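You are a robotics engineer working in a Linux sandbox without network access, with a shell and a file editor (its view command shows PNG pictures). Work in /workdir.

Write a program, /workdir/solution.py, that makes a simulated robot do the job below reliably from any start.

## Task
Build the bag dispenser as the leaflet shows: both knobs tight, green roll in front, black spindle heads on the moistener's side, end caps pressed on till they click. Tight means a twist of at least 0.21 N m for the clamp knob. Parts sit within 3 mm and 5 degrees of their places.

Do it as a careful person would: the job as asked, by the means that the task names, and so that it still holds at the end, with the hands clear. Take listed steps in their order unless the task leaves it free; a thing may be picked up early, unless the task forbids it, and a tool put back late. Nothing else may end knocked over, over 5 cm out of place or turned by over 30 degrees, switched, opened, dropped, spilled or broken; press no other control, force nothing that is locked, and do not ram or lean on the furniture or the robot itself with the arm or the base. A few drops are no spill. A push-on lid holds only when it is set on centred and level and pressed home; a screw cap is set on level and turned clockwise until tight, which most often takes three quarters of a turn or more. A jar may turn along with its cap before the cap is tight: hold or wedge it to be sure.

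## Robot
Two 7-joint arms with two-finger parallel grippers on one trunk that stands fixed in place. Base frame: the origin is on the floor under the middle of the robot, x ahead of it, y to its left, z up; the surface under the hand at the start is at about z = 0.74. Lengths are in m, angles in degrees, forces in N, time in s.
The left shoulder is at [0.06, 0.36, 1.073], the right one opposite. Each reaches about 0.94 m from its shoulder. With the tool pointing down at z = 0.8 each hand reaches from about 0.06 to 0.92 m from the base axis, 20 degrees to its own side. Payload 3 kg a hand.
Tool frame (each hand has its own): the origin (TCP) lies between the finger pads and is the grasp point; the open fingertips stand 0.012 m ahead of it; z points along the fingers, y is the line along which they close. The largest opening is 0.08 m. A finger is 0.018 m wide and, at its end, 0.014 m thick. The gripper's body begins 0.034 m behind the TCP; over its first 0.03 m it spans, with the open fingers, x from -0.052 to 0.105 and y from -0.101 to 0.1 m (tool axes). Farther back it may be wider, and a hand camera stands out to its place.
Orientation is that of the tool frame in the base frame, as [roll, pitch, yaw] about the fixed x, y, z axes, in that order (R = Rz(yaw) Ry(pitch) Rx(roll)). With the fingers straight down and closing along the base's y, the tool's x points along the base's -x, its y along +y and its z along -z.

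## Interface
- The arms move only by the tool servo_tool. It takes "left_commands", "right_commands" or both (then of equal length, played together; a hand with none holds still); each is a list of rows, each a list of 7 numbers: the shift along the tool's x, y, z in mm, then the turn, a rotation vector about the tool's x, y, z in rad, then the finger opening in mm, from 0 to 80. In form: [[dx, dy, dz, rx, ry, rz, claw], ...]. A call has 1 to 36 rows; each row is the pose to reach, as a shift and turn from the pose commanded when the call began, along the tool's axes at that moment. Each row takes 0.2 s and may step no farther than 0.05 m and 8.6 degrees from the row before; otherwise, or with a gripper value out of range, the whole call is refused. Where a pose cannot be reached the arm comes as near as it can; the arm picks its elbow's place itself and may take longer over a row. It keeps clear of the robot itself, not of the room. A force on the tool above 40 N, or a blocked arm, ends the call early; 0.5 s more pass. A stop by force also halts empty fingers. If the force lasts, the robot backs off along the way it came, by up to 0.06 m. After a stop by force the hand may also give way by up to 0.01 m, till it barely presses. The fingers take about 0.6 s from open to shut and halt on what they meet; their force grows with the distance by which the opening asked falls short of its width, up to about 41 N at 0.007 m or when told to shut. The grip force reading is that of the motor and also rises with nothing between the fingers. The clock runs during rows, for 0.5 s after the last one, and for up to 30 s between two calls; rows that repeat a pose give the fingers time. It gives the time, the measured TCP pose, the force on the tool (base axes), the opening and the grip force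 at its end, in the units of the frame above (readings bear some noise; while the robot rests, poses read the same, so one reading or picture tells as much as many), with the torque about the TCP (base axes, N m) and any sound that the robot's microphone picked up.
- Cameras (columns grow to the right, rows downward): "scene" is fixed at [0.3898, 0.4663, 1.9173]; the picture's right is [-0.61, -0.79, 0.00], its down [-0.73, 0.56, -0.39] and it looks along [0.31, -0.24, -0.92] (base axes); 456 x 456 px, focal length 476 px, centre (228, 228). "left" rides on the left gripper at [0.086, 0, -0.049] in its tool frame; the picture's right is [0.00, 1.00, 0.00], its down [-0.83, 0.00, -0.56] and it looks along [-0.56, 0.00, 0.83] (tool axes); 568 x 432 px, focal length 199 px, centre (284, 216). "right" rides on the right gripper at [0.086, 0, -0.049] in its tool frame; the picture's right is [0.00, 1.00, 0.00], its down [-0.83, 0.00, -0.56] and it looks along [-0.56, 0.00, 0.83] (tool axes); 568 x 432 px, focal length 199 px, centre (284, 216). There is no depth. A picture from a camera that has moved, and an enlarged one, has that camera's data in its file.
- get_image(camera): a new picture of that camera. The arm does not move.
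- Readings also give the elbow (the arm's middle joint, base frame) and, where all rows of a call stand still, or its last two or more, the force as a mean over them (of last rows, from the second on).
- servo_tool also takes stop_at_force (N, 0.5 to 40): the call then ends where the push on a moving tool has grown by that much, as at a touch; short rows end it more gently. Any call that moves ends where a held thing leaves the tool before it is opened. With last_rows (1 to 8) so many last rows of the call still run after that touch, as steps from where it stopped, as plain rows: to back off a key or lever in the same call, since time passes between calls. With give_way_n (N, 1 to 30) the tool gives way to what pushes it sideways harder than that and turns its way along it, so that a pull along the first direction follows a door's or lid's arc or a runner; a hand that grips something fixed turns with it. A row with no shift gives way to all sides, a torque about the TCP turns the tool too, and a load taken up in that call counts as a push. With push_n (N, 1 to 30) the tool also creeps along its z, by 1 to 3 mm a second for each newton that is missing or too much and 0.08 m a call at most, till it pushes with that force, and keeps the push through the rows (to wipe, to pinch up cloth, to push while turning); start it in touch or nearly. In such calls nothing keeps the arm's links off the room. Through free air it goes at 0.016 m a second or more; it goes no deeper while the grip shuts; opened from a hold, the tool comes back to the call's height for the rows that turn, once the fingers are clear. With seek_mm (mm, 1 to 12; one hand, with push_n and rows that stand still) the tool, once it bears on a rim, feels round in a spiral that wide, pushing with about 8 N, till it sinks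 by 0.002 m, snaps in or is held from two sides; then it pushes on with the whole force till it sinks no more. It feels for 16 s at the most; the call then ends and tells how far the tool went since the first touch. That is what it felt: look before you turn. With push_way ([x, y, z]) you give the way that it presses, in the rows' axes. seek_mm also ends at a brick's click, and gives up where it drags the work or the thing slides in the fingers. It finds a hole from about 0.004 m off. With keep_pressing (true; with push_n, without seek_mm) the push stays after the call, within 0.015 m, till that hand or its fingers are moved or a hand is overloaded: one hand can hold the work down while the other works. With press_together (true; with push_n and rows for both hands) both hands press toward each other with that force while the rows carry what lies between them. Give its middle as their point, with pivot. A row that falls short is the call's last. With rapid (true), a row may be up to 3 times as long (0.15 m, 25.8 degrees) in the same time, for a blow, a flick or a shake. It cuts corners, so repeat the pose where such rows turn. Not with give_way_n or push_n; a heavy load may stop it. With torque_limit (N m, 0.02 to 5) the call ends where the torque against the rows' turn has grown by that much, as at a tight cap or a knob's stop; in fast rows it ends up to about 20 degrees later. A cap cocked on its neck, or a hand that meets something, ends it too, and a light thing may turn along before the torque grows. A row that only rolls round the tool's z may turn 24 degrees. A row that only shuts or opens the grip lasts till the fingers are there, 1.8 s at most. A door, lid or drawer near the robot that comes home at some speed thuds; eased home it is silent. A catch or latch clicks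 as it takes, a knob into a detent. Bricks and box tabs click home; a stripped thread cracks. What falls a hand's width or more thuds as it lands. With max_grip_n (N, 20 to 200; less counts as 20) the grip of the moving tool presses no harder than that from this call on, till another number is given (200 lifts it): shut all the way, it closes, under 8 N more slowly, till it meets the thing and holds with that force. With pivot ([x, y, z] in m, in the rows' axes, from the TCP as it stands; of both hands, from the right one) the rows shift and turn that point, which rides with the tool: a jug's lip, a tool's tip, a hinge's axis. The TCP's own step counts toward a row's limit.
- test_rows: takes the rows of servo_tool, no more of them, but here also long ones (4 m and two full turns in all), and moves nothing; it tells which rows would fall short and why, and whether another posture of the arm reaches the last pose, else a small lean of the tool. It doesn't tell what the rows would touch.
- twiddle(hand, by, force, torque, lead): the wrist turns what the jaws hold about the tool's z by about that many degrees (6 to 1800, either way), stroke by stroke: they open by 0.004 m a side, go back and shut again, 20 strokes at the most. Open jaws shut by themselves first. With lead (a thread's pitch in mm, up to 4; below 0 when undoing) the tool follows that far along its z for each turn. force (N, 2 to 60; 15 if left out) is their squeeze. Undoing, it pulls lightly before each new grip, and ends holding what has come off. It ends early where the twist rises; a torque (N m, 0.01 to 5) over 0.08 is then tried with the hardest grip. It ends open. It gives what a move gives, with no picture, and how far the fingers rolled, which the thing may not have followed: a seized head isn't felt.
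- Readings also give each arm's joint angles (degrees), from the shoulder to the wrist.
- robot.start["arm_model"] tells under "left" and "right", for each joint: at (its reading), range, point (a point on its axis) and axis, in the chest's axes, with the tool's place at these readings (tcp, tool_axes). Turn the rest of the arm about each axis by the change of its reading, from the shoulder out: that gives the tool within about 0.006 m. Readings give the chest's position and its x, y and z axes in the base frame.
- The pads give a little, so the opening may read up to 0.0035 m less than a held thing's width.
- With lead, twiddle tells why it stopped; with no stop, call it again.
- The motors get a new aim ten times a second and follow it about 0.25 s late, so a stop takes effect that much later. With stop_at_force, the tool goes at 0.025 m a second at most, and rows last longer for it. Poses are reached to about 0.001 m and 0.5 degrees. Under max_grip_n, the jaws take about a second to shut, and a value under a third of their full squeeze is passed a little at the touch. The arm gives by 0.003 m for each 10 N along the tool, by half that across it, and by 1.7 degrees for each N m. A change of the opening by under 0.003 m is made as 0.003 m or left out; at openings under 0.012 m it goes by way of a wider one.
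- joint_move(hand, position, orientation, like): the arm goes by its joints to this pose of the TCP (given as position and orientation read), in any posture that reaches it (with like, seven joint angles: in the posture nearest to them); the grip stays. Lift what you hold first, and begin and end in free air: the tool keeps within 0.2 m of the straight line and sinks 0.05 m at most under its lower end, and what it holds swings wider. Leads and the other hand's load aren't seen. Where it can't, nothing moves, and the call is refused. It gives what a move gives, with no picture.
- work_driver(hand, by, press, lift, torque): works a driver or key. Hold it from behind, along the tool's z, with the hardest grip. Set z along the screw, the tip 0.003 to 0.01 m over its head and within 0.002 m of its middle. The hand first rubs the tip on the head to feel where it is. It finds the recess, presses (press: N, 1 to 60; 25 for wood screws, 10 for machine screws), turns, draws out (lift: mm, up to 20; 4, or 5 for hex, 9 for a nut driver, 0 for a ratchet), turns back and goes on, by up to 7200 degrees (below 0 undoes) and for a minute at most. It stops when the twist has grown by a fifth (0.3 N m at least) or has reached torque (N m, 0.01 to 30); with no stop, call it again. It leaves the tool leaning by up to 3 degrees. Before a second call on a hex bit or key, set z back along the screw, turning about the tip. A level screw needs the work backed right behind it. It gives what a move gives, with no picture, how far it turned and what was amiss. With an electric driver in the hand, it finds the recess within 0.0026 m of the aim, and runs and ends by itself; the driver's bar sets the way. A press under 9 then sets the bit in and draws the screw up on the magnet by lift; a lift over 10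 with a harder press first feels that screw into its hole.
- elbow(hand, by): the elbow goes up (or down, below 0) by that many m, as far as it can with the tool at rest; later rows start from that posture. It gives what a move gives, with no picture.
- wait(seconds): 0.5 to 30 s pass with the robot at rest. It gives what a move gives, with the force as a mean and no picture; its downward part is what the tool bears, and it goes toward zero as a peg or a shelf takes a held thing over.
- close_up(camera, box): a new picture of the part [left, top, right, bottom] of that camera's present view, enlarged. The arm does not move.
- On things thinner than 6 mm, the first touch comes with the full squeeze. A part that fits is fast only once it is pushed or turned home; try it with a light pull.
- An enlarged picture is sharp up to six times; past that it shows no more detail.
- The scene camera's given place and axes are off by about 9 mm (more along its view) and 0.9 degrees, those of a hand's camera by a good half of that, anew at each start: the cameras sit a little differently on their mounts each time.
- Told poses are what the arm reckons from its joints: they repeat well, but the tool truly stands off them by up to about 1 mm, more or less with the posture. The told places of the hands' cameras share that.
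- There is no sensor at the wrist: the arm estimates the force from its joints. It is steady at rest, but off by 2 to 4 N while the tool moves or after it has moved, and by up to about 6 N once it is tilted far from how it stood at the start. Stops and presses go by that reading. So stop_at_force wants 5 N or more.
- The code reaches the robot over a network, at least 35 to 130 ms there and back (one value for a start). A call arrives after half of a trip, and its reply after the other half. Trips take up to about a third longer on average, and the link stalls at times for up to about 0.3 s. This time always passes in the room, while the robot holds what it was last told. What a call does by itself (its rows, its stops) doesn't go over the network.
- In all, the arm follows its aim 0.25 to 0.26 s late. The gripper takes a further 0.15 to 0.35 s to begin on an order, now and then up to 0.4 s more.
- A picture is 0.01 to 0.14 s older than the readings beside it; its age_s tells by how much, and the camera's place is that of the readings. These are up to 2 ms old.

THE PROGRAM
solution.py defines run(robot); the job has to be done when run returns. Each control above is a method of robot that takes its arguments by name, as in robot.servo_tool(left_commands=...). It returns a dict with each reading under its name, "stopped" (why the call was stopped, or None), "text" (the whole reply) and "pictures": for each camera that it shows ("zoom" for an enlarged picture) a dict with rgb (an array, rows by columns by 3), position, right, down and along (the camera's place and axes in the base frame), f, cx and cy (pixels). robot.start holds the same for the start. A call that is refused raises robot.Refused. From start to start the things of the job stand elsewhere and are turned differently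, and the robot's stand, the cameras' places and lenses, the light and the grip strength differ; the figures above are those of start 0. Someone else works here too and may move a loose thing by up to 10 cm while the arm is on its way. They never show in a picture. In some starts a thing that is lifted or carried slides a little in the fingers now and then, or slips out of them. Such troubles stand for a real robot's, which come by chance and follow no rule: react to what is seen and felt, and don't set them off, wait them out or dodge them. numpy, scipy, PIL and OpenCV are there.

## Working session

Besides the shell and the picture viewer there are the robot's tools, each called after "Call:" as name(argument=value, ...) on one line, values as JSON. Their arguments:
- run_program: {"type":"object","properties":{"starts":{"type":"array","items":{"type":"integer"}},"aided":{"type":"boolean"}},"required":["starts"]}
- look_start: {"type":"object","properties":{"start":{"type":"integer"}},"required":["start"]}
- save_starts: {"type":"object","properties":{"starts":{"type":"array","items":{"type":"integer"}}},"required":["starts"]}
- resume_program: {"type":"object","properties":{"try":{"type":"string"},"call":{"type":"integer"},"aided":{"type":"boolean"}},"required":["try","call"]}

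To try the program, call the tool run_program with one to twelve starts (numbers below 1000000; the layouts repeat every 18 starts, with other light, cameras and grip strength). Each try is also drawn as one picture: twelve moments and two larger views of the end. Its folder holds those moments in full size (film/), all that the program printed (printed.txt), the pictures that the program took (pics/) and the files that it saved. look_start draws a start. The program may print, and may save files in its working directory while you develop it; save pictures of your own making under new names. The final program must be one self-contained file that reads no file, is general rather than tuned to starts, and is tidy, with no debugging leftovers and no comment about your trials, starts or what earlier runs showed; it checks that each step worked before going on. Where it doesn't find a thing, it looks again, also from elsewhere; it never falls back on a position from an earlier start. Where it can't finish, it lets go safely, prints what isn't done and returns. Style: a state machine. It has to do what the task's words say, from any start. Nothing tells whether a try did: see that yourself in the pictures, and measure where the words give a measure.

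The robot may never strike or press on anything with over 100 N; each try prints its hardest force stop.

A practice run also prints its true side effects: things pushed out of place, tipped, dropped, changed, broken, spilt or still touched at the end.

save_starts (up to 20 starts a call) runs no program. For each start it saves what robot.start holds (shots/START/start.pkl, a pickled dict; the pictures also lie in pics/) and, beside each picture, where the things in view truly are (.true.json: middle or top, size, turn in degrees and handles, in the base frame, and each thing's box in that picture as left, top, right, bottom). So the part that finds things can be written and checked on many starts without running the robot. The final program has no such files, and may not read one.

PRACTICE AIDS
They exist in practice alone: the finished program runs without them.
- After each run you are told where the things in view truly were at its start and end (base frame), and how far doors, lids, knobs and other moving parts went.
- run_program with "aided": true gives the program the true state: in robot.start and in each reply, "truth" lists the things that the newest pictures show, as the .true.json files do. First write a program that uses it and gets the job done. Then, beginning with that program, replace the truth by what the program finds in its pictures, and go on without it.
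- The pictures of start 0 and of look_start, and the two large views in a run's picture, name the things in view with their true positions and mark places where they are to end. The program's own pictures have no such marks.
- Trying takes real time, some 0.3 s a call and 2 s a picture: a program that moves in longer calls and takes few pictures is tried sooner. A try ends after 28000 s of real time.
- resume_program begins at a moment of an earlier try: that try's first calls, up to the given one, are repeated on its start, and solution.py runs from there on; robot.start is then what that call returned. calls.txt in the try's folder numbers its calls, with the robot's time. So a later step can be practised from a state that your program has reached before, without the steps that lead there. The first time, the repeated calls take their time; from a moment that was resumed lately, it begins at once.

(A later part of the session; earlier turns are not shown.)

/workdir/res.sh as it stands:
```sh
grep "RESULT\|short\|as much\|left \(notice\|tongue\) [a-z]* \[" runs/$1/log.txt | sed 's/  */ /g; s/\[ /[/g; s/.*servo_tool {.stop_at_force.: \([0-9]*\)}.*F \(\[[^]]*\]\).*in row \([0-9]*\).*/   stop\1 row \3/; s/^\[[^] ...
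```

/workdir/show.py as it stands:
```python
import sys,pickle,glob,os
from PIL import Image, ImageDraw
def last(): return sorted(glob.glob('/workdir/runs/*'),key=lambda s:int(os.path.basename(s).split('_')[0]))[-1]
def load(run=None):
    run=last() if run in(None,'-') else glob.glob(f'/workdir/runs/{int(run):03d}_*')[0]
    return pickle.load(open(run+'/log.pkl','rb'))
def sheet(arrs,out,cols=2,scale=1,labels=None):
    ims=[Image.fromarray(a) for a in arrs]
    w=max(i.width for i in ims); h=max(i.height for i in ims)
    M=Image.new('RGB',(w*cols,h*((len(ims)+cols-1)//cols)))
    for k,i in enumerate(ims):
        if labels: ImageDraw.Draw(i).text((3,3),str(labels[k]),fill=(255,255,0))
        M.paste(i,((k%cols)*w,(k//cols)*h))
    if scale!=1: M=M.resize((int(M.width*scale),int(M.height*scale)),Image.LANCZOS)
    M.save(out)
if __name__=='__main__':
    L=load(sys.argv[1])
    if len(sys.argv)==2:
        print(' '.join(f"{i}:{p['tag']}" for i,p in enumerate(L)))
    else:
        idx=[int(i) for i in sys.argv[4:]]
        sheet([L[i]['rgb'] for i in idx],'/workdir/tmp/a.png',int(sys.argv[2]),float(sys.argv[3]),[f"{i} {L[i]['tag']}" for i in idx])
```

```bash
cd /workdir && cat src/a_core.py && cat src/b_shape.py
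```

```text
"""Builds the bag dispenser of the leaflet with two arms.

The parts are found by colour, measured by fitting edge models to the hand cameras' pictures,
and put together by a state machine in which every step is checked before the next one begins.
Lengths are in metres and angles in degrees; the part drawings are in millimetres.
"""
import collections
import enum
import functools
import heapq
import itertools
import math

import cv2
import numpy as np
from scipy.spatial.transform import Rotation

MM = 0.001
TABLE = 0.74
HANDS = ("left", "right")
X, Y, Z = np.eye(3)
CLOUD_STEP = 0.006
FAR = 0.02


# ---------------------------------------------------------------- geometry

def rot(axis, degrees):
    return Rotation.from_rotvec(np.asarray(axis, float) * np.radians(degrees)).as_matrix()


def frame(position=(0, 0, 0), axes=np.eye(3)):
    pose = np.eye(4)
    pose[:3, :3], pose[:3, 3] = axes, position
    return pose


def inv(pose):
    return frame(-pose[:3, :3].T @ pose[:3, 3], pose[:3, :3].T)


def apply(pose, points):
    return np.asarray(points, float) @ pose[:3, :3].T + pose[:3, 3]


def shifted(pose, shift):
    return frame(pose[:3, 3] + shift, pose[:3, :3])


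def twist(values):
    return frame(values[:3], Rotation.from_rotvec(values[3:]).as_matrix())


def untwist(pose):
    return np.r_[pose[:3, 3], Rotation.from_matrix(pose[:3, :3]).as_rotvec()]


def gap(a, b):
    """Distance and angle between two poses."""
    change = untwist(inv(a) @ b)
    return np.linalg.norm(change[:3]), np.degrees(np.linalg.norm(change[3:]))


def unit(vector):
    return vector / (np.linalg.norm(vector, axis=-1, keepdims=True) + 1e-12)


def wrap(degrees, period=360.0):
    return (degrees + period / 2) % period - period / 2


def heading(vector):
    return np.degrees(np.arctan2(vector[1], vector[0]))


def flat(x, y, yaw, z=TABLE):
    return frame((x, y, z), rot(Z, yaw))


def drawn(x, y, z, yaw=0.0):
    """A pose given in the millimetres of a drawing."""
    return flat(x * MM, y * MM, yaw, z * MM)


def circle(axis, count):
    """Unit vectors all round an axis."""
    first = unit(np.cross(axis, Z if abs(axis[2]) < 0.9 else X))
    angle = np.linspace(0, 2 * np.pi, count, endpoint=False)[:, None]
    return np.cos(angle) * first + np.sin(angle) * np.cross(axis, first)


def shares(length, step):
    """Evenly spread fractions of a length, without its ends, as a column."""
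    count = int(length / step + 0.6)
    return (np.arange(count)[:, None] + 1) / (count + 1)


# ---------------------------------------------------------------- solids and shapes

class Box:
    def __init__(self, low, high, colour):
        self.low, self.high = np.minimum(low, high) * MM, np.maximum(low, high) * MM
        self.colour = colour

    def distance(self, points):
        beyond = np.maximum(self.low - points, points - self.high)
        return np.linalg.norm(beyond.clip(0), axis=1) + beyond.max(1).clip(None, 0)

    def cuts(self, points, rays, margin):
        near, far = (self.low - margin - points) / rays, (self.high + margin - points) / rays
        return np.minimum(near, far).max(1).clip(0) < np.maximum(near, far).min(1).clip(None, 1)

    def cloud(self):
        """Points along the twelve edges."""
        steps = [np.linspace(a, b, int((b - a) / CLOUD_STEP) + 2) for a, b in zip(self.low, self.high)]
        grid = np.stack(np.meshgrid(*steps), axis=-1).reshape(-1, 3)
        return grid[(np.isclose(grid, self.low) | np.isclose(grid, self.high)).sum(1) > 1]

    def top(self, up):
        """Points round the face that looks most nearly up."""
        axis, points = np.abs(up).argmax(), self.cloud()
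        return points[np.isclose(points[:, axis], (self.high if up[axis] > 0 else self.low)[axis])]


class Rod:
    def __init__(self, start, end, radius, colour, bore=0.0):
        self.start, along = np.array(start) * MM, (np.array(end) - start) * MM
        self.axis, self.length = unit(along), np.linalg.norm(along)
        self.radius, self.bore, self.colour = radius * MM, bore * MM, colour

    def _split(self, vectors):
        height = vectors @ self.axis
        return height, vectors - height[:, None] * self.axis

    def distance(self, points):
        height, radial = self._split(points - self.start)
        away = np.linalg.norm(radial, axis=1)
        sideways = np.maximum(away - self.radius, self.bore - away) if self.bore else away - self.radius
        beyond = np.c_[sideways, np.maximum(-height, height - self.length)]
        return np.linalg.norm(beyond.clip(0), axis=1) + beyond.max(1).clip(None, 0)

    def cuts(self, points, rays, margin):
        (height, radial), (climb, way) = self._split(points - self.start), self._split(rays)
        speed = (way ** 2).sum(1) + 1e-15
        middle = -(radial * way).sum(1) / speed
        half = np.sqrt((middle ** 2 - ((radial ** 2).sum(1) - (self.radius + margin) ** 2) / speed).clip(0))
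        near, far = (-margin - height) / (climb + 1e-12), (self.length + margin - height) / (climb + 1e-12)
        enter = np.maximum(middle - half, np.minimum(near, far)).clip(0)
        return enter < np.minimum(middle + half, np.maximum(near, far)).clip(None, 1)

    def cloud(self):
        heights = np.linspace(0, self.length, int(self.length / CLOUD_STEP / 2) + 2)
        spokes = self.radius * circle(self.axis, max(8, int(2 * np.pi * self.radius / CLOUD_STEP)))
        return (self.start + heights[:, None, None] * self.axis + spokes).reshape(-1, 3)

    def flanks(self, eye, step):
        """The two lines along which the rod's side turns away from an eye."""
        toward = self._split((eye - self.start)[None])[1][0]
        ratio = min(self.radius / np.linalg.norm(toward), 1.0)
        middles = self.start + shares(self.length / MM, step) * self.length * self.axis
        for sign in (1, -1):
            normal = ratio * unit(toward) + sign * np.sqrt(1 - ratio ** 2) * np.cross(self.axis, unit(toward))
            yield np.stack(np.broadcast_arrays(middles + self.radius * normal, self.axis, normal), axis=1)


class Shape:
    """A thing as edges to look for in a picture and as coloured solids that take up room."""

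    def __init__(self, step=2.0):
        self.step = step
        self.edges = np.zeros((0, 4, 3))
        self.solids, self.rounds = [], []

    def _add(self, points, tangents, face_a, face_b):
        rows = np.stack(np.broadcast_arrays(points * MM, tangents, face_a, face_b), axis=1)
        self.edges = np.concatenate([self.edges, rows])

    def line(self, a, b, face_a, face_b):
        self._add(a + shares(np.linalg.norm(b - a), self.step) * (b - a), unit(b - a), face_a, face_b)

    def rim(self, centre, axis, radius, side=1):
        """A circular edge of a face that looks along axis; side is -1 for a hole."""
        radial = circle(axis, max(16, int(3 * np.pi * radius / self.step)))
        self._add(np.array(centre) + radius * radial, np.cross(axis, radial), axis, side * radial)

    def outline(self, corners, axis, low, high):
        """The edges of a counter-clockwise outline that is drawn out along a coordinate axis."""
        normal, first, second = np.roll(np.eye(3), -axis, axis=0)
        corners = np.array([u * first + v * second for u, v in corners])
        sides = unit(np.cross(np.roll(corners, -1, axis=0) - corners, normal))
        for k, corner in enumerate(corners):
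            after = corners[(k + 1) % len(corners)]
            self.line(corner + low * normal, after + low * normal, -normal, sides[k])
            self.line(corner + high * normal, after + high * normal, normal, sides[k])
            self.line(corner + low * normal, corner + high * normal, sides[k - 1], sides[k])

    def fill(self, low, high, colour=None):
        self.solids.append(Box(low, high, colour))

    def box(self, low, high, colour=None):
        self.outline([low[:2], (high[0], low[1]), high[:2], (low[0], high[1])], 2, low[2], high[2])
        self.fill(low, high, colour)

    def rod(self, start, end, radius, colour=None, rims=(0, 0), bore=0.0):
        """A cylinder; rims tells by how much each end's edge is rounded off, or None to leave it out."""
        rod = Rod(start, end, radius, colour, bore)
        for centre, axis, rounding in ((start, -rod.axis, rims[0]), (end, rod.axis, rims[1])):
            if rounding is not None:
                self.rim(centre - rounding * axis, axis, radius - rounding)
        self.solids.append(rod)
        self.rounds.append(rod)

    def cloud(self):
        return np.vstack([solid.cloud() for solid in self.solids])

    def bounds(self):
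        return Box(self.cloud.min(0) / MM, self.cloud.max(0) / MM, None)

    def middle(self):
        return (self.bounds.low + self.bounds.high) / 2

    def radius(self):
        return np.linalg.norm(self.bounds.high - self.bounds.low) / 2

    def colours(self):
        return sorted({solid.colour for solid in self.solids if solid.colour})

    def distance(self, points, colour=None):
        return np.min([solid.distance(points) for solid in self.solids if colour in (None, solid.colour)], axis=0)

    def seen_from(self, eye):
        """Points, tangents and outward normals (zero on creases) of the edges that face an eye."""
        points, tangents, face_a, face_b = self.edges.transpose(1, 0, 2)
        front_a, front_b = ((face * (eye - points)).sum(1) > 0 for face in (face_a, face_b))
        outward = (face_a + face_b) * (front_a != front_b)[:, None]
        found = [np.stack([points, tangents, outward], axis=1)[front_a | front_b]]
        found += [flank for rod in self.rounds for flank in rod.flanks(eye, self.step)]
        return np.concatenate(found).transpose(1, 0, 2)

    def hides(self, points, eye, margin):
        """Which points are hidden from an eye by the solids, grown by a margin."""
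        rays = eye - points
        rays[np.abs(rays) < 1e-9] = 1e-9
        hidden = self.bounds.cuts(points, rays, abs(margin))
        if hidden.any():
            hidden[hidden] = np.any([solid.cuts(points[hidden], rays[hidden], margin) for solid in self.solids], axis=0)
        return hidden


def clearance(shape, pose, other, other_pose):
    """The distance between two shapes, up to FAR; below zero where they overlap."""
    least = FAR
    for a, b, change in ((shape, other, inv(other_pose) @ pose), (other, shape, inv(pose) @ other_pose)):
        points = apply(change, a.cloud)
        points = points[((points > b.bounds.low - FAR) & (points < b.bounds.high + FAR)).all(1)]
        if len(points):
            least = min(least, b.distance(points).min())
    return least


# ---------------------------------------------------------------- drawings

BASE_TOP, FOOT_TOP, WALL_TOP = 8.0, 5.0, 85.0
STUD, WALL, RING = 115.0, 62.5, (116.0, -61.5)
HOLE, NOTCH, NOTCH_FLOOR, LAP = (36.0, 48.0), 72.0, 65.0, 8.0
SLOT, SLOT_FLOOR = 28.0, 8.0
CRADLES = ((-75, 30, 26), (-75, -30, 26))


def draw_base():
    shape = Shape(3)
    shape.outline([(-141.2, -87.2), (141.2, -87.2), (141.2, 87.2), (-141.2, 87.2)], 2, 0, BASE_TOP - 0.2)
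    shape.fill((-141, -87, 0), (141, 87, BASE_TOP - 0.2), "grey")
    shape.step = 1.5
    for side in (1, -1):
        shape.rod((side * STUD, 0, BASE_TOP), (side * STUD, 0, 28), 4, rims=(None, 0.4))
        for y in (24, -24):
            shape.rod((side * 83, y, BASE_TOP), (side * 83, y, 14), 3, rims=(None, None))
    shape.rod((*RING, BASE_TOP), (*RING, 14), 24.5, "black", bore=20.6)
    shape.rim((*RING, 14), Z, 20.6, -1)
    return shape


def draw_cheek():
    shape = Shape(2)
    inner, outer = NOTCH - 3.1, NOTCH + 3.1
    half = [(83, 0), (83, WALL_TOP), (outer, WALL_TOP), (outer, NOTCH_FLOOR), (inner, NOTCH_FLOOR), (inner, WALL_TOP)]
    shape.outline(half + [(-y, z) for y, z in half[::-1]], 0, -2.5, 2.5)
    shape.fill((-2.5, -83, 0), (2.5, 83, NOTCH_FLOOR), "green")
    shape.fill((-2.5, -inner, 0), (2.5, inner, WALL_TOP), "green")
    shape.box((-13.5, -34, 0), (70.5, 34, FOOT_TOP), "green")
    for side in (1, -1):
        shape.fill((-2.5, side * outer, 0), (2.5, side * 83, WALL_TOP), "green")
        shape.rim((20.5, side * 24, FOOT_TOP), Z, 3.4, -1)
        for y in (HOLE[0], -HOLE[0]):
            shape.rim((side * 2.5, y, HOLE[1]), side * X, 6.7, -1)
    shape.rim((STUD - WALL, 0, FOOT_TOP), Z, 4.45, -1)
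    return shape


def draw_knob():
    shape = Shape(1.5)
    shape.rod((0, 0, 17.8), (0, 0, 31), 14.7, "black", rims=(0, 0.4))
    shape.rod((0, 0, 0), (0, 0, 17.8), 8.9, "black", rims=(0, None))
    return shape


def draw_spindle():
    shape = Shape(2)
    shape.rod((-20, 0, 0), (0, 0, 0), 11.7, "black")
    shape.rod((0, 0, 0), (140, 0, 0), 6, "grey", rims=(0, None))
    shape.step = 0.9
    shape.rim((140, 0, 0), X, 6)
    shape.rim((145.8, 0, 0), X, 2.5)
    shape.step = 2.5
    shape.fill((140, -2, -2), (145.5, 2, 2))
    return shape


def draw_roll(colour):
    shape = Shape(2.5)
    shape.rod((-56, 0, 0), (56, 0, 0), 25.8, colour, rims=(0.3, 0.3))
    for side in (1, -1):
        shape.rim((side * 56, 0, 0), side * X, 9.3, -1)
    return shape


def draw_cap():
    shape = Shape(1.2)
    shape.rod((-8, 0, 0), (10, 0, 0), 11.9, "orange", rims=(0, 0.3))
    shape.rod((-10, 0, 0), (-8, 0, 0), 9.9, "orange", rims=(0, None))
    shape.rim((10, 0, 0), X, 7.4, -1)
    return shape


def draw_plate(top, thickness):
    """A plate with two laps in its lower edge; top is the right half of its upper edge, from the end inward."""
    shape = Shape(2)
    inner, outer, height = WALL - 3.1, WALL + 3.1, top[0][1]
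    half = [(inner, 0), (inner, LAP), (outer, LAP), (outer, 0), (78, 0)] + top
    shape.outline([(z, -x) for x, z in half] + [(z, x) for x, z in half[::-1]], 1, -thickness / 2, thickness / 2)
    shape.fill((-78, -thickness / 2, LAP), (78, thickness / 2, height), "plain")
    for low, high in ((-78, -outer), (-inner, inner), (outer, 78)):
        shape.fill((low, -thickness / 2, 0), (high, thickness / 2, height), "plain")
    return shape


def draw_tongue():
    shape = draw_plate([(78, 32), (38.7, 32), (35, 46), (25, 46), (21.3, 32)], 4.6)
    for side in (1, -1):
        shape.fill((side * 25, -2.3, 0), (side * 35, 2.3, 46), "plain")
    return shape


def draw_moistener():
    shape = Shape(1.5)
    shape.rod((0, 0, 0), (0, 0, 27.5), 20, "blue", rims=(0.7, 0.7))
    shape.rod((0, 0, 27.5), (0, 0, 32.5), 15, "yellow", rims=(None, 0.4))
    return shape


def draw_rest(with_spindles):
    shape = Shape(3)
    shape.box((-55, -52, 0), (55, 52, 7), "wood")
    for x in (-55, 45):
        for low, high in ((-52, -37), (-23, 23), (37, 52)):
            shape.box((x, low, 7), (x + 10, high, 28), "wood")
    for x, y, z in CRADLES if with_spindles else ():
        shape.rod((x - 20, y, z), (x, y, z), 11.7, "black")
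        shape.rod((x, y, z), (x + 140, y, z), 6, "grey")
    return shape


def draw_block(with_notice):
    shape = Shape(3)
    shape.outline([(-87.5, -50), (87.5, -50), (87.5, 50), (-87.5, 50)], 2, 0, 20)
    shape.fill((-87.5, -50, 0), (87.5, 50, SLOT_FLOOR), "wood")
    for low, high in ((-50, -SLOT - 3.5), (3.5 - SLOT, SLOT - 3.5), (SLOT + 3.5, 50)):
        shape.fill((-87.5, low, 0), (87.5, high, 20), "wood")
    if with_notice:
        shape.box((-78, SLOT - 2.5, 20), (78, SLOT + 2.5, 83), "grey")
    return shape


def draw_leaflet():
    shape = Shape(8)
    shape.outline([(0, -210), (4, -210), (4, 210), (0, 210)], 2, 0, 310)
    shape.fill((0, -210, 30), (4, 210, 310))
    shape.fill((0, -210, 0), (4, 210, 30), "grey")
    return shape


@functools.cache
def draw_hand(opening, with_camera):
    """The gripper in the tool's frame, at a finger opening in whole millimetres."""
    shape = Shape()
    for side in (1, -1):
        for inner, outer, width, back, front in ((0, 15, 9, -8, 12), (4, 19, 10, -15, -8), (6, 27, 10.5, -40, -15)):
            shape.fill((-width, side * (opening / 2 + inner), back), (width, side * (opening / 2 + outer), front))
    shape.fill((-17, -101, -50), (17, 101, -34))
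    shape.fill((-23, -101, -110), (23, 101, -50))
    if with_camera:
        shape.fill((-52, -15, -82), (-23, 15, -45))
        shape.fill((23, -10, -105), (80, 10, -72))
        shape.fill((74, -22, -85), (106, 22, -46))
        shape.rod((0, 0, -110), (0, 0, -230), 48)
    return shape
```

```bash
cd /workdir && cat src/d_arm.py && bash res.sh 049_start100; echo; bash res.sh 050_start100
```

```text
# ---------------------------------------------------------------- arms

DOWN = np.diag([-1.0, 1.0, -1.0])
MOUNT = frame((0.086, 0, -0.0492), Rotation.from_euler("ZYX", [90, 0, -34.22], degrees=True).as_matrix())
WRIST_BACK, WRIST_ASIDE, STRETCH, HALF_TURN = 0.207, 0.088, 0.712, 154.0
PARKED, PARKED_JOINTS = np.array([0.6, 0.52, 1.0]), [-17, 7, 0, 120, 0, 53, -17]
LEFT_THE_TOOL = "left the tool"


class Trouble(Exception):
    """A step has not worked out."""


class Lost(Trouble):
    def __init__(self, part):
        super().__init__(f"the {part.kind.name} is not where it was thought to be")
        part.doubted = True


def posture(position, turn, lean=(0, 0, 0)):
    """A tool pose: pointing down, turned about the vertical, then leant by a rotation vector in degrees."""
    return frame(position, Rotation.from_rotvec(np.radians(lean)).as_matrix() @ rot(Z, turn) @ DOWN)


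def lean_of(pose):
    return unit(np.cross(-Z, pose[:3, 2])) * np.degrees(np.arccos(np.clip(-pose[2, 2], -1, 1)))


class Arm:
    def __init__(self, robot, name):
        self.robot, self.name = robot, name
        self.side = 1 if name == "left" else -1
        self.shoulder = np.array([0.06, 0.36 * self.side, 1.073])
        self.other = None
        self.mount, self.table_tone = MOUNT, None
        self.load = self.width = self.pose = None
        self.read(robot.start)
        self.claw = min(self.opening / MM, 80.0)

    def read(self, reply):
        axes = Rotation.from_euler("xyz", reply[self.name + "_orientation"], degrees=True).as_matrix()
        before, self.pose = self.pose, frame(reply[self.name + "_position"], axes)
        self.opening = reply[self.name + "_gripper_width"]
        self.force = np.array(reply[self.name + "_contact_force"])
        self.torque = np.array(reply[self.name + "_torque"])
        self.joints = reply[self.name + "_joint angles"]
        if self.load:
            self.load.move_to(self.pose @ inv(before) @ self.load.pose)

    def call(self, control, **arguments):
        try:
            reply = getattr(self.robot, control)(**arguments)
        except self.robot.Refused as refusal:
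            raise Trouble(f"{control} was refused: {refusal}") from refusal
        self.read(reply)
        self.other.read(reply)
        for arm in (self, self.other):
            arm.mind_load(reply["stopped"] or "")
        return reply

    def mind_load(self, stopped):
        part, gone = self.load, LEFT_THE_TOOL in stopped and f"{self.other.name} hand" not in stopped
        if part and not self.claw and (gone or self.opening < self.width - 2.5 * MM):
            log('   SLIP', part.kind.name, stopped, self.opening, P(part.pose))  # DEV
            self.width = self.opening
            part.doubted = True
            if gone or self.opening < 2 * MM:
                self.let_go()
            raise Trouble(f"the {part.kind.name} has slipped in the fingers")

    def true_up(self, aside):
        """Corrects the camera's mount for seeing what is between the fingers off to one side, and leaves its far view as it is."""
        far = frame((0, 0, 0.3))
        self.mount = self.mount @ far @ frame(axes=rot(Y, np.degrees(aside / 0.2))) @ inv(far)
        self.load.pose = shifted(self.load.pose, -aside * self.pose[:3, 1])

    def let_go(self):
        if self.load:
            self.load.holder, self.load = None, None

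    def hand(self, opening=None):
        return draw_hand(round((self.opening if opening is None else opening) / MM), True)

    def middle_turn(self, pose):
        return heading(pose[:3, 3] - self.shoulder) - 45 * self.side

    def turn_of(self, pose):
        """The tool's turn about the vertical, counted so that it does not jump within the wrist's range."""
        upright = Rotation.from_rotvec(-np.radians(lean_of(pose))).as_matrix() @ pose[:3, :3]
        return self.middle_turn(pose) + wrap(heading(-upright[:, 0]) - self.middle_turn(pose))

    def strain(self, pose):
        """How near a pose is to the limits of the arm; it is in reach below 1."""
        fingers = pose[:3, 2]
        flange = pose[:3, 3] - WRIST_BACK * fingers - self.shoulder
        wrist = flange - WRIST_ASIDE * unit(flange - (flange @ fingers) * fingers)
        turn = abs(self.turn_of(pose) - self.middle_turn(pose)) + max(0.0, np.linalg.norm(lean_of(pose)) - 30)
        return max(1 + (np.linalg.norm(wrist) - STRETCH) / 0.04, 1 + (turn - HALF_TURN) / 30, 0)

    def drawn_in(self, pose):
        """A pose, moved toward the shoulder if it is a little too far out."""
        inward = unit((self.shoulder - pose[:3, 3]) * (1, 1, 0))
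        return min((shifted(pose, way * inward) for way in np.arange(0, 0.05, 0.01)), key=lambda pose: max(self.strain(pose), 1))

    def between(self, start, goal, step=0.03, swing=6.5):
        """Poses from start to goal that begin and end gently and turn the way that the wrist can."""
        first, last = (np.r_[pose[:3, 3], self.turn_of(pose), lean_of(pose)] for pose in (start, goal))
        change = last - first
        needed = max(np.linalg.norm(change[:3]) / step, np.linalg.norm(change[3:]) / swing)
        speeds = np.ones(int(needed) + 2)
        speeds[[0, -1]] = 0.5
        rows = first + np.cumsum(speeds)[:, None] / speeds.sum() * change
        return [posture(row[:3], row[3], row[4:]) for row in rows]

    def rows(self, poses, origin):
        twists = [untwist(inv(origin) @ pose) for pose in poses]
        return [[*(values[:3] / MM).tolist(), *values[3:].tolist(), float(self.claw)] for values in twists]

    def play(self, poses, origin=None, **options):
        """Runs through poses, counted from where the hand is or was last told to be; gives the last reply."""
        origin = self.pose if origin is None else origin
        while True:
            angles = [gap(origin, pose)[1] for pose in poses[:36]]
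            count = next((k for k, angle in enumerate(angles) if angle > 165), len(angles))
            reply = self.call("servo_tool", **{self.name + "_commands": self.rows(poses[:count], origin)}, **options)
            origin, poses = poses[count - 1], poses[count:]
            if reply["stopped"] or not poses:
                return reply

    def move(self, *goals, step=0.03):
        """Goes through free air."""
        for _ in range(2):
            corners = (self.pose, *goals)
            reply = self.play([pose for a, b in zip(corners, goals) for pose in self.between(a, b, step)])
            distance, angle = gap(self.pose, goals[-1])
            if not reply["stopped"] and distance < 0.005 and angle < 3:
                return
            log('   missed', D(inv(goals[-1]) @ self.pose), reply['text'].splitlines()[-1])  # DEV
            if LEFT_THE_TOOL not in (reply["stopped"] or ""):
                if reply["stopped"] or distance > 0.015 or angle > 6:
                    break
                goals = goals[-1:]
        raise Trouble(f"the {self.name} hand did not get there: {reply['stopped'] or 'out of reach'}")

    def unwind(self):
        """An arm that has passed near its shoulder may be left with its elbow turned in, where it meets the other arm."""
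        if abs(self.joints[2]) > 40:
            angles = Rotation.from_matrix(self.pose[:3, :3]).as_euler("xyz", degrees=True)
            self.call("joint_move", hand=self.name, position=self.pose[:3, 3].tolist(), orientation=angles.tolist(), like=PARKED_JOINTS)

    def settle(self, goal, within=0.25 * MM):
        """Takes out what a move has left over."""
        for _ in range(3):
            distance, angle = gap(self.pose, goal)
            if distance < within and angle < 0.2:
                break
            self.move(goal)

    def feel(self, shift, force, step=1.5 * MM):
        """Goes straight on slowly and stops at a touch; gives the reply."""
        count = int(np.linalg.norm(shift) / step) + 1
        return self.play([shifted(self.pose, shift * (k + 1) / count) for k in range(count)], stop_at_force=force)

    def set_claw(self, claw):
        self.claw = float(np.clip(claw, 0, 80))
        return self.play([self.pose] * 3)

    def look(self, centre=None, radius=0.0):
        """A whole picture, or an enlarged one that holds a ball about a point."""
        if centre is None:
            return View(self, self.robot.get_image(camera=self.name)["pictures"][self.name])
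        local = apply(inv(self.pose @ self.mount), centre)
        half_size = np.array([284.0, 216.0])
        scale = 199 / max(local[2], 0.02)
        half = half_size * np.clip(scale * radius / half_size[1], 1 / 6, 1)
        middle = np.clip(half_size + scale * local[:2], half, 2 * half_size - half)
        box = [*(middle - half).tolist(), *(middle + half).tolist()]
        return View(self, self.robot.close_up(camera=self.name, box=box)["pictures"]["zoom"])
 [-0.08 0.34 0.99] RESULT notice plate (0, 0, 0) True [0.2 -0.3 64.6] [179.8 0.2 -179.9]
 [-0.5 0.11 0.92] RESULT notice plate (1.8, 0, 0) True [0.3 -0.2 64.5] [179.8 0.1 -179.9]
 [1.35 0.28 0.81] RESULT notice plate (-1.8, 0, 0) True [0.6 -0.2 64.5] [179.8 -0.2 -179.9]
 [-0.09 -0.79 1.02] RESULT notice plate (0, 1.2, 0) True [0.5 -0.2 64.6] [179.8 -0.1 -179.9]
 [-0.81 0.77 1.09] RESULT notice plate (0, -1.2, 0) True [0.4 -0.3 64.6] [179.8 -0. -179.9]
 [3.84 0.11 16.6 ] RESULT notice plate (0, 0, 0.7) False [0.3 -0.2 64.7] [179.8 0.1 -179.9]
 [4.65 -0.08 16.01] RESULT notice plate (0, 0, -0.7) False [3.7 -0.1 64.4] [179.8 -2.8 -180. ]
 [-0.3 0.3 -0.29] RESULT notice plate (1.5, -0.8, 0.5) True [8.4 -0.1 64.4] [179.9 -6.8 -179.9]
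 [-0.03 0.35 -0.28] RESULT notice plate (0, 0, 0) True [8.5 -0.1 64.6] [179.9 -6.7 -179.9]
 [0.11 -0.13 -0.44] left notice plate [-0.8 0.47 0.69] [0.05 0.84 17.81] RESULT tongue bar (0, 0, 0) False [-0.6 0.2 26.3] [180. -0.6 179.8]
 [-0.52 0.82 -0.06] RESULT tongue bar (1.8, 0, 0) True [-1.6 0.1 27.1] [179.8 1.7 179.9]
 [1.24 0.36 0.21] RESULT tongue bar (-1.8, 0, 0) True [-1.6 0.1 27.1] [179.8 1.6 179.9]
 [0.9 -0.26 -0.49] RESULT tongue bar (0, 1.2, 0) True [-1.5 0.1 27.6] [179.9 0.9 179.8]
 [-0.3 1.75 0.01] RESULT tongue bar (0, -1.2, 0) True [-1.6 0. 27.1] [179.7 1.3 179.8]
 [0.75 0.03 0.13] RESULT tongue bar (0, 0, 0.7) True [-1.6 0.1 27.1] [180. 1.4 179.9]
 [0.37 -0.21 18.2 ] RESULT tongue bar (0, 0, -0.7) False [-1.6 0.1 27.1] [179.8 1.4 179.9]
 [-0.72 0.3 17.77] RESULT tongue bar (1.5, -0.8, 0.5) False [-1.9 0. 27.6] [179.7 1.9 179.9]
 [0.08 0.28 -0.02] RESULT tongue bar (0, 0, 0) True [-2.2 -0. 27.1] [179.7 2.7 180. ]
 [-0.85 0.43 14.94] [1.12 0.53 11.14] [-0.47 0.79 3.04] left tongue bar [0.91 -0.1 0.01] 

 [-0.3 0.26 0.87] RESULT notice plate (0, 0, 0) True [-1. -0.2 64.4] [179.9 -0.2 -179.9]
 [-0.47 0.22 1.66] RESULT notice plate (1.8, 0, 0) True [-1.1 -0.1 64.4] [179.9 -0.1 -179.9]
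 [-0.39 0.96 21.41] RESULT notice plate (0, 0, 0.7) False [-1.1 -0.2 64.5] [179.8 -0.1 -179.9]
 [0.82 0.97 20.56] RESULT notice plate (0, 0, -0.7) False [-1.3 -0.2 64.5] [179.8 0.1 -179.9]
 [-0.49 -0.78 1.26] RESULT notice plate (0, 1.2, 0) True [-0.9 -0.2 64.8] [179.8 -0.3 -179.9]
 [1.21 -0.14 20.99] RESULT notice plate (-1.5, -0.8, 0.5) False [-0.9 -0.2 64.8] [179.8 -0.3 -179.9]
 [0.34 0.65 20.68] RESULT notice plate (0, 0, 1.1) False [-0.8 -0.1 65. ] [179.9 -0.4 -179.9]
 [-0.28 0.73 20.99] RESULT notice plate (0, 0, -1.1) False [-0.8 -0.1 65. ] [179.9 -0.3 -179.9]
 [-0.37 0.07 1.12] RESULT notice plate (0, 0, 0) True [-0.8 -0.2 65.1] [179.8 -0.4 -179.9]
 [0.19 0.05 1.12] left notice plate [0.42 0. 0.85] [-0.02 0.51 18.9 ] RESULT tongue bar (0, 0, 0) False [-0.1 0.4 26.8] [-179.8 -0.1 179.6]
 [-0.69 0.97 -0.38] RESULT tongue bar (1.8, 0, 0) True [-0.4 0.3 27.6] [-179.8 0.1 179.7]
 [-0.32 0.96 19.64] RESULT tongue bar (0, 0, 0.7) False [-0.4 0.2 27.6] [-179.7 -0.1 179.8]
 [-0.43 0.48 19.44] RESULT tongue bar (0, 0, -0.7) False [-0.3 0.1 27.6] [-179.9 -0.3 179.8]
 [0.47 0.26 18.88] RESULT tongue bar (0, 1.2, 0) False [0.2 0.2 27.6] [-179.9 -1.3 179.8]
 [0.77 -0.08 19.34] RESULT tongue bar (-1.5, -0.8, 0.5) False [0.4 0.1 27.6] [-179.9 -1.8 179.7]
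 [-0.12 0.07 19.54] RESULT tongue bar (0, 0, 1.1) False [0.4 0.1 27.6] [-179.9 -1.9 179.7]
 [0.17 0.76 20.41] RESULT tongue bar (0, 0, -1.1) False [0.5 0. 26.8] [180. -1.6 179.8]
 [0.6 0.61 19.8 ] RESULT tongue bar (0, 0, 0) False [0.4 0.1 26.6] [-179.9 -1.8 179.8]
 [0.63 0.74 0.95] left tongue bar [0.84 0.99 -0.07] 
```

```bash
cd /workdir && grep -n "DROP\|drop\|SLIP" runs/048_start100/log.txt | head -20; ls runs | tail -40; cat off.py | head -60
```

```text
118:[210 434s v60] DROP cheek [687.6 158.2 804.1] [-4.  -0.5 83.3]
119:[210 434s v60]    SLIP cheek  0.0 [687.6 158.1 804.1] [-4.  -0.5 83.3]
190:[366 849s v105] DROP knob [743.5  10.1 854.9] [  2.    5.4 -26.9]
191:[366 849s v105]    SLIP knob  0.0 [743.5  10.1 854.9] [  2.    5.4 -26.9]
274:[571 1384s v160] DROP spindle [ 695.7 -134.3  796.4] [ 0.1 -0.  91.9]
275:[571 1384s v160]    SLIP spindle  0.0 [ 695.7 -134.3  796.3] [ 0.1 -0.  91.9]
354:[750 1692s v204] DROP end cap [682.6 188.5 805.2] [ -0.    0.1 -87.8]
355:[750 1692s v204]    SLIP end cap  0.0 [682.6 188.4 805.2] [ -0.    0.1 -87.8]
549:[1053 2211s v292] DROP tongue bar [624.3 165.8 850.4] [ -0.1   0.1 -88.9]
550:[1053 2211s v292]    SLIP tongue bar  0.0 [624.3 165.8 850.4] [ -0.1   0.1 -88.9]
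652:[1149 2417s v324] DROP moistener [ 690.  -168.9  773. ] [ 0.2 -0.5  9.3]
653:[1149 2417s v324]    SLIP moistener  0.0 [ 690.  -168.9  773. ] [ 0.2 -0.5  9.4]
030_start25
031_start25
032_start25
033_start25
034_start25
035_start25
036_start25
037_start25
038_start25
039_start25
040_start36
040_start39
040_start41
040_start44
041_start47
041_start48
041_start49
042_start50
042_start51
042_start57
043_start59
043_start68
043_start69
044_start72
044_start73
044_start74
044_start75
044_start76
044_start77
045_start90
045_start91
045_start92
045_start93
046_start90
047_start90
048_start100
048_start101
048_start102
049_start100
050_start100
# offline helpers: exec the sources, load logged views
import glob,os,sys,pickle,json,types
exec(''.join(open(f).read() for f in sorted(glob.glob('/workdir/src/*.py'))))
exec(open('/workdir/dev/hooks.py').read())
from show import sheet
TOP=[c for c in list(globals().values()) if isinstance(c,type) and issubclass(c,World)][-1]
def rundir(r):
    if r in(None,'-'):return sorted(glob.glob('/workdir/runs/*'),key=lambda s:int(os.path.basename(s).split('_')[0]))[-1]
    r=str(r).split('.')
    return sorted(glob.glob(f'/workdir/runs/{int(r[0]):03d}_*'+(f'start{r[1]}' if r[1:] else '')))[0]
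def fake(start=0):
    rb=types.SimpleNamespace(start=pickle.load(open(f'/workdir/shots/{start}/start.pkl','rb')));return TOP(rb)
def views(r,ids,w=None,restore=True):
    w=w or fake();out=[]
    for i in ids:
        d=pickle.load(open(f'{rundir(r)}/v/{i:03d}.pkl','rb'));a=getattr(w,d['name']);a.pose=d['tool'];a.opening=d['opening']
        if restore:
            a.mount=d['mount'];a.table_tone=d['tone'];w.things=[Part(KINDS[n],p) for n,p,h in d['things']]
            for t,(n,p,h) in zip(w.things,d['things']):t.holder=h and getattr(w,h)
        v=View(a,dict(rgb=d['rgb'],f=d['f'],cx=d['c'][0]+.5,cy=d['c'][1]+.5));v.id=i;out.append(v)
    return w,out
def draw(v,things,r=10):
    im=v.rgb.copy()
    for t in things:
        p=apply(t.pose,t.shape.seen_from(apply(inv(t.pose),v.camera[:3,3]))[0]);px,_,ok=v.shows(p,things)
        for u in px[ok]:cv2.circle(im,(int(u[0]*16),int(u[1]*16)),r,(255,0,255),-1,cv2.LINE_AA,4)
    return im
def over(vs,things,cols=2,scale=1,out='/workdir/tmp/a.png'):sheet([draw(v,things) for v in vs],out,cols,scale,[v.id for v in vs])
def truth(s):
    T={}
    for c in ['scene','left','right']:
        for t in json.load(open(f'/workdir/shots/{s%18}/pics/000_{c}.true.json'))['things']:T[(t['name'],tuple(t['centre']))]=t
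    return list(T.values())
if __name__=='__main__':
    # off.py RUN cols scale [raw] ids..  : logged views with the model as it stood when each was taken
    raw='raw' in sys.argv;ids=[int(a) for a in sys.argv[4:] if a!='raw'];ims=[]
    for i in ids:
        w,(v,)=views(sys.argv[1],[i]);ims.append(v.rgb if raw else draw(v,w.things))
    sheet(ims,'/workdir/tmp/a.png',int(sys.argv[2]),float(sys.argv[3]),ids)
COL=dict(table=(90,60,40),grey=(220,220,220),black=(60,60,160),wood=(200,170,90),green=(0,200,0),blue=(0,200,255),red=(255,0,0),orange=(255,140,0))
def maskim(v):
    im=np.zeros_like(v.rgb)
    for k,c in COL.items():im[v.masks[k]]=c
    im[~v.past_hand]//=3
    return im
def true_world(s):
    w=fake(s%18);w.top=TableTop(.552,-.5,.65)
    for t in truth(s):
        n,c,y=t['name'],t['centre'],t['yaw'];F=flat(c[0],c[1],y)
        k={'dispenser base':(BASE,drawn(0,0,0)),'dispenser cheek':(CHEEK,drawn(-28.5,0,0)),'clamp knob':(KNOB,drawn(0,0,0)),'roll spindle':(SPINDLE,drawn(0,-63,26,90) if np.cos(np.radians(y))>0 else drawn(0,63,26,-90)),
           'red produce roll':(RED_ROLL,drawn(0,0,25.8,90)),'green produce roll':(GREEN_ROLL,drawn(0,0,25.8,90)),'finger moistener':(MOISTENER,drawn(0,0,0)),'end cap':(CAP,drawn(0,0,11.2,90)),
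           'spindle rest':(REST,drawn(0,0,0)),'tongue bar':(FULL_BLOCK,drawn(0,28,0))}.get(n)
        if k:w.things.append(Part(k[0],F@k[1]))
    w.things.append(Part(LEAFLET,flat(.96,-.05,0)@LEAFLET.rests[0][0]))
    w.base=w.all_of(BASE)[0]
    if w.all_of(FULL_BLOCK):
        n=len(w.things);w.unpack(Part(REST,np.eye(4)),w.all_of(FULL_BLOCK)[0]);w.things=w.things[:-3]
    return w
```

```bash
cd /workdir && cat src/e_world.py
```

```text
# ---------------------------------------------------------------- the parts' places on the base

KNOB_SEAT, THREAD = BASE_TOP + FOOT_TOP, 7.0
AXIS, HEAD_END, CAP_END, CAP_SNAP = BASE_TOP + HOLE[1], 85.0, 87.0, 2.3
MOISTENER_PLACE = drawn(*RING, BASE_TOP)


def cheek_place(side):
    return drawn(side * WALL, 0, BASE_TOP, 90 - 90 * side)


def knob_place(side):
    return drawn(side * STUD, 0, KNOB_SEAT)


def roll_place(y):
    return drawn(0, y, AXIS - 4)


def spindle_place(y):
    return drawn(HEAD_END - 20, y, AXIS, 180)


def cap_place(y):
    return drawn(10 - CAP_END, y, AXIS - 0.7)


def plate_place(side):
    return drawn(0, side * NOTCH, BASE_TOP + NOTCH_FLOOR - LAP)


ROLLS = ((RED_ROLL, HOLE[0]), (GREEN_ROLL, -HOLE[0]))
PLATES = ((NOTICE, 1), (TONGUE, -1))
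PLACES = ([(kind, place(side)) for kind, place in ((CHEEK, cheek_place), (KNOB, knob_place)) for side in (1, -1)]
          + [entry for roll, y in ROLLS for entry in ((roll, roll_place(y)), (SPINDLE, spindle_place(y)), (CAP, cap_place(y)))]
          + [(kind, plate_place(side)) for kind, side in PLATES] + [(MOISTENER, MOISTENER_PLACE)])
LAID_IN = (CHEEK, NOTICE, TONGUE, MOISTENER)
WAYS_IN = {KNOB: Z * THREAD, CAP: X * -5.0, SPINDLE: X * -6.0}


# ---------------------------------------------------------------- the table and what stands on it

STOCK = ((BASE, 1), (LEAFLET, 1), (CHEEK, 2), (RED_ROLL, 1), (GREEN_ROLL, 1), (FULL_REST, 1), (FULL_BLOCK, 1),
         (MOISTENER, 1), (KNOB, 2), (CAP, 2))
MOVABLES = ((CHEEK, 2), (RED_ROLL, 1), (GREEN_ROLL, 1), (MOISTENER, 1), (REST, 1), (SPINDLE, 2), (KNOB, 2), (CAP, 2),
            (NOTICE, 1), (TONGUE, 1))
SLOTS = {NOTICE: drawn(0, SLOT, SLOT_FLOOR), TONGUE: drawn(0, -SLOT, SLOT_FLOOR)}
SURVEY = ((0.66, 0.46, 0), (0.74, 0.38, 140), (0.72, 0.20, 20), (0.66, 0.06, 75))
SURVEY_MIDDLE, SURVEY_HEIGHT = 0.1, 0.98
SURE = 0.3


def leanings(pose):
    """The poses that a plate may have in its slot."""
    return [pose @ frame(axes=rot(X, angle)) for angle in np.arange(-10, 11, 2.5)]


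class World:
    """What is known of the things on the table, and how the hands get about between them."""

    def __init__(self, robot):
        self.left, self.right = self.arms = [Arm(robot, name) for name in HANDS]
        self.left.other, self.right.other = self.right, self.left
        self.things, self.tried = [], collections.Counter()
        self.base = self.block = self.top = None

    def all_of(self, kind):
        return [thing for thing in self.things if thing.kind is kind]

    def loose(self, kind):
        return [thing for thing in self.all_of(kind) if thing not in self.base.riders]

    def offset(self, part, place):
        """By how much a part is off its place, along the axes of the base."""
        return (inv(self.base.pose) @ part.pose)[:3, 3] - place[:3, 3]

    def fitted(self, kind, place):
        return next((part for part in self.base.riders
                     if part.kind is kind and np.linalg.norm(self.offset(part, place)) < 0.012), None)

    def mount(self, part, place):
        if part.holder:
            part.holder.let_go()
        part.pose, part.doubted = self.base.pose @ place, False
        self.base.riders.append(part)
        self.tried.clear()

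    def tour(self, shift=0.0):
        """Pictures of the whole table from both hands."""
        views = []
        self.park(self.right)
        for arm in (self.right, self.left):
            self.park(arm.other)
            for x, aside, turn in SURVEY:
                place = (x - shift, SURVEY_MIDDLE + arm.side * (aside + shift), SURVEY_HEIGHT)
                self.travel(arm, posture(place, -turn * arm.side))
                views.append(arm.look())
        return views

    def take_stock(self, views):
        """Finds every thing and the true places of the cameras; gives the kinds that were not all found."""
        for arm in self.arms:
            arm.mount, arm.table_tone = MOUNT, table_tone([view for view in views if view.arm is arm])
        fit(Overview(views).find(BASE, 1, []), views, [], (8, 6, 5, 4, 3, 2, 2), arms=self.arms)
        overview = Overview(views)
        self.top, self.things = overview.top, []
        for kind, count in STOCK:
            self.things += overview.find(kind, count, self.things)
        missing = [kind for kind, count in STOCK if len(self.all_of(kind)) < count]
        if not missing:
            parts = [thing for thing in self.things if thing.kind is not LEAFLET]
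            fit(parts, views, self.things, (3, 2, 1.5, 1.5), arms=self.arms)
            self.base = self.all_of(BASE)[0]
            self.unpack(*self.all_of(FULL_REST), *self.all_of(FULL_BLOCK))
        return missing

    def unpack(self, rest, block):
        """Tells apart the holders and what they hold."""
        self.block = Part(BLOCK, block.pose)
        self.block.riders = [Part(kind, block.pose @ slot) for kind, slot in SLOTS.items()]
        self.things = [thing for thing in self.things if thing not in (rest, block)] + [self.block, *self.block.riders]
        self.things += [Part(REST, rest.pose)] + [Part(SPINDLE, rest.pose @ drawn(*cradle)) for cradle in CRADLES]

    def retake_stock(self, views):
        """Looks whether the things are still where they were, and searches for the others; gives the kinds not found."""
        overview, carriers = Overview(views, self.top), (self.base, self.block)
        for carrier in carriers:
            carrier.riders = [rider for rider in carrier.riders if not rider.doubted]
        carried = [thing for carrier in carriers for thing in (carrier, *carrier.riders)]
        others = [thing for thing in self.things if thing not in carried and thing.kind is not LEAFLET]
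        self.things = self.all_of(LEAFLET) + carried
        missing = [carrier.kind for carrier in carriers if not self.follow(carrier, overview)]
        for thing in others:
            before = thing.pose
            fit([thing], views, self.things + [other for other in others if not other.doubted])
            if not thing.doubted and thing.support >= SURE and gap(before, thing.pose)[0] < 0.005:
                self.things.append(thing)
        for (kind, place), thing in itertools.product(PLACES, others):
            if thing.kind is kind and thing not in self.things and not self.fitted(kind, place):
                self.reclaim(thing, place, views)
        for kind, count in MOVABLES:
            if not self.search(views, kind, count, [thing.pose for thing in others if thing.kind is kind]):
                missing.append(kind)
        return missing

    def follow(self, carrier, overview):
        """Finds the base or the block where it was, or where it has been moved to."""
        before, others = carrier.pose, [thing for thing in self.things if thing is not carrier and thing not in carrier.riders]
        kind = FULL_BLOCK if carrier is self.block and len(carrier.riders) > 1 else carrier.kind
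        poses = [min(guess.pose, guess.pose @ drawn(0, 0, 0, 180), key=lambda pose: gap(before, pose)[1])
                 for guess in overview.find(kind, 1, others)]
        fit_best(carrier, [before] + poses, overview.views, others, ROUGH, ON_TABLE)
        if carrier.support < SURE:
            carrier.move_to(before)
        return carrier.support >= SURE

    def reclaim(self, part, place, views):
        """Looks whether a missing part is in a place on the base, or on its way into it, and then counts it as mounted."""
        before, way = part.pose, WAYS_IN.get(part.kind)
        places = [place] if way is None else [place @ drawn(*share * way) for share in np.linspace(0, 1, 8)]
        poses = [self.base.pose @ place for place in places]
        fit_best(part, poses[::3], views, self.things, FINE, ASTRAY)
        if part.support >= SURE / 2:
            views = self.look_round(part)
            fit([self.base], views, self.things + [part], FINE, AS_SEEN)
            fit_best(part, poses, views, self.things, ROUGH[3:] + FINE[2:], ASTRAY)
            place = min(places, key=lambda place: np.linalg.norm(self.offset(part, place)))
            log('   reclaim', part.kind.name, part.support, self.offset(part, place) / MM)  # DEV
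            if part.support >= SURE and np.linalg.norm(self.offset(part, place)) < (2.5 * MM if part.kind in LAID_IN else 5 * MM):
                self.things.append(part)
                return self.mount(part, place)
        part.pose = before

    def search(self, views, kind, count, hints):
        """Makes up the number of a kind, from the table upward; tells whether all are found."""
        hints = hints + leanings(self.block.pose @ SLOTS[kind])[::2] if kind in SLOTS else hints
        overview = Overview(views, self.top, list(self.things))
        for lift in (0.0, 0.02, 0.05, 0.09):
            short = count - len(self.all_of(kind))
            for guess in overview.find(kind, short + 1, self.things, hints, lift) if short else ():
                if len(self.all_of(kind)) < count and self.examine(guess):
                    self.things.append(guess)
            hints = []
        return len(self.all_of(kind)) == count

    def examine(self, part):
        """Finds out from close by how a part lies; tells whether it is there."""
        views, ways, pose = self.look_round(part), part.kind.rests + part.kind.falls, part.pose
        if part.shape.radius < 0.04:
            poses = [part.turned(rot(Z, yaw) @ rest[:3, :3]) for rest, yaws in ways for yaw in yaws]
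        else:
            poses = [part.turned(pose[:3, :3] @ rot(X, angle)) for angle in ((0, 8, -8, 180) if part.kind in SLOTS else (0,))]
        fit_best(part, poses, views, self.things, ROUGH + FINE[3:], TUMBLED)
        log('   examine', part.kind.name, round(part.support, 2), P(part.pose))  # DEV
        found = part.support >= SURE and not any(part.overlaps(thing) for thing in self.things)
        if found:
            self.settle(part, 2.5 * MM, 7)
        return found

    def settle(self, part, distance, angle):
        """Takes a part to be in its slot, or in one of its rests on the table, if it is nearly so."""
        if part.kind in SLOTS and self.in_slot(part):
            part.pose = flat(*part.pose[:2, 3], heading(part.pose[:3, 0]), TABLE + SLOT_FLOOR * MM)
            self.block.riders.append(part)
            return
        spot = min((part.lying(rest) for rest, _ in part.kind.rests + part.kind.falls), key=lambda spot: gap(part.pose, spot) @ np.array([2000, 1]))
        if np.all(np.array(gap(part.pose, spot)) < (distance, angle)):
            part.pose = spot

    def in_slot(self, plate):
        x, y, z = (inv(self.block.pose) @ plate.pose)[:3, 3] / MM
        return abs(x) < 6 and abs(abs(y) - SLOT) < 5 and abs(z - SLOT_FLOOR) < 4 and plate.pose[2, 2] > 0.96

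    def distance(self, shape, pose, skip=()):
        """How far a shape at a pose keeps from every thing, up to FAR."""
        middle = apply(pose, shape.middle)
        return min([clearance(shape, pose, thing.shape, thing.pose) for thing in self.things if thing not in skip
                    and np.linalg.norm(thing.middle - middle) < shape.radius + thing.shape.radius + FAR], default=FAR)

    def room(self, arm, tool, opening, skip=()):
        """How far a hand at a pose keeps from the things and the table."""
        hand = arm.hand(opening)
        return min(self.distance(hand, tool, skip), apply(tool, hand.cloud)[:, 2].min() - TABLE + 2 * MM)

    def room_laden(self, arm, tool):
        room = self.room(arm, tool, max(arm.opening, arm.claw * MM), [arm.load])
        if arm.load:
            pose = tool @ inv(arm.pose) @ arm.load.pose
            height = apply(pose, arm.load.shape.cloud)[:, 2].min() - TABLE
            room = min(room, height, self.distance(arm.load.shape, pose, [arm.load]))
        return room

    def travel(self, arm, goal, claw=None):
        """Takes a hand and its load to a pose, as high over the things between as it has to be, and gently when laden."""
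        arm.claw = arm.claw if claw is None else min(claw, 80.0)
        ends = arm.pose, goal
        wanted = [min(0.012, self.room_laden(arm, end) - 1 * MM) for end in ends]
        for height in max(end[2, 3] for end in ends) + np.arange(0, 0.2, 0.02):
            up, over = (arm.drawn_in(shifted(end, (height - end[2, 3]) * Z)) for end in ends)
            crossing = arm.between(up, over, 0.015, 6)
            needs = [min(0.012, *(room + np.linalg.norm(pose[:3, 3] - end[:3, 3]) / 4 for room, end in zip(wanted, ends)))
                     for pose in crossing]
            if all(self.room_laden(arm, pose) >= need for pose, need in zip(crossing, needs)):
                break
        corners = [pose for pose, end in ((up, arm.pose), (over, goal)) if gap(pose, end)[0] > 2 * MM]
        arm.move(*corners, goal, step=0.015 if arm.load else 0.03)

    def park(self, arm):
        goal = posture(PARKED * (1, arm.side, 1), 0)
        if gap(arm.pose, goal)[0] > 0.02:
            self.travel(arm, goal)
            arm.unwind()

    def visit(self, arm, goal, claw=None):
        """Travels, once the other hand is out of the way."""
        nearest = min(arm.side * (pose[1, 3] - arm.other.pose[1, 3]) for pose in (arm.pose, goal))
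        if nearest < 0.36 and not arm.other.load:
            self.park(arm.other)
        self.travel(arm, goal, claw)

    def look_round(self, part):
        """Close pictures of a part from up to three sides."""
        options = []
        for arm, lean in itertools.product(self.arms, (0, 15, 30)):
            outward = unit((part.middle - arm.shoulder) * (1, 1, 0))
            turns = arm.middle_turn(part.pose) + np.array([-110, 0, 110])
            tools = [[posture(part.middle, turn, lean * np.cross(outward, Z)) @ drawn(0, 0, -back - 0.6 * part.shape.radius / MM)
                      for back in (75, 105, 135, 165)] for turn in turns]
            tools = [next((tool for tool in row if arm.strain(tool) < 0.85 and self.room(arm, tool, 0.08) > 0.015), None) for row in tools]
            options.append((arm, [tool for tool in tools if tool is not None], lean / 100 + gap(frame(arm.shoulder), part.pose)[0]))
        arm, tools, _ = min(options, key=lambda option: option[2] - len(option[1]))
        views = []
        for tool in tools:
            self.visit(arm, tool, 80)
            views.append(arm.look(part.middle, 1.1 * part.shape.radius + 0.015))
        return views

    def measure(self, arm, part, spreads=ROUGH[2:] + FINE[2:], play=ON_TABLE):
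        """Looks closely at a part from where the hand is; tells whether it is there.

        An end cap looks much alike from all sides, and a plate leans either way in its slot, so each way is tried.
        """
        before, view = part.pose, arm.look(part.middle, 1.1 * part.shape.radius + 0.008)
        slotted, poses = part in self.block.riders, [before]
        if slotted:
            play, poses = ANY_WAY, leanings(before)
        elif part.kind is CAP:
            axis, angles = (before[:3, 2], (0, 180)) if part.holder else (Z, CLOCK)
            poses = [part.turned(rot(axis, angle) @ before[:3, :3]) for angle in angles]
        fit_best(part, poses, [view], self.things, spreads, play)
        if slotted:
            part.pose = flat(*part.pose[:2, 3], heading(part.pose[:3, 0]), before[2, 3])
        if part.support < SURE:
            part.move_to(before)
        return part.support >= SURE
```

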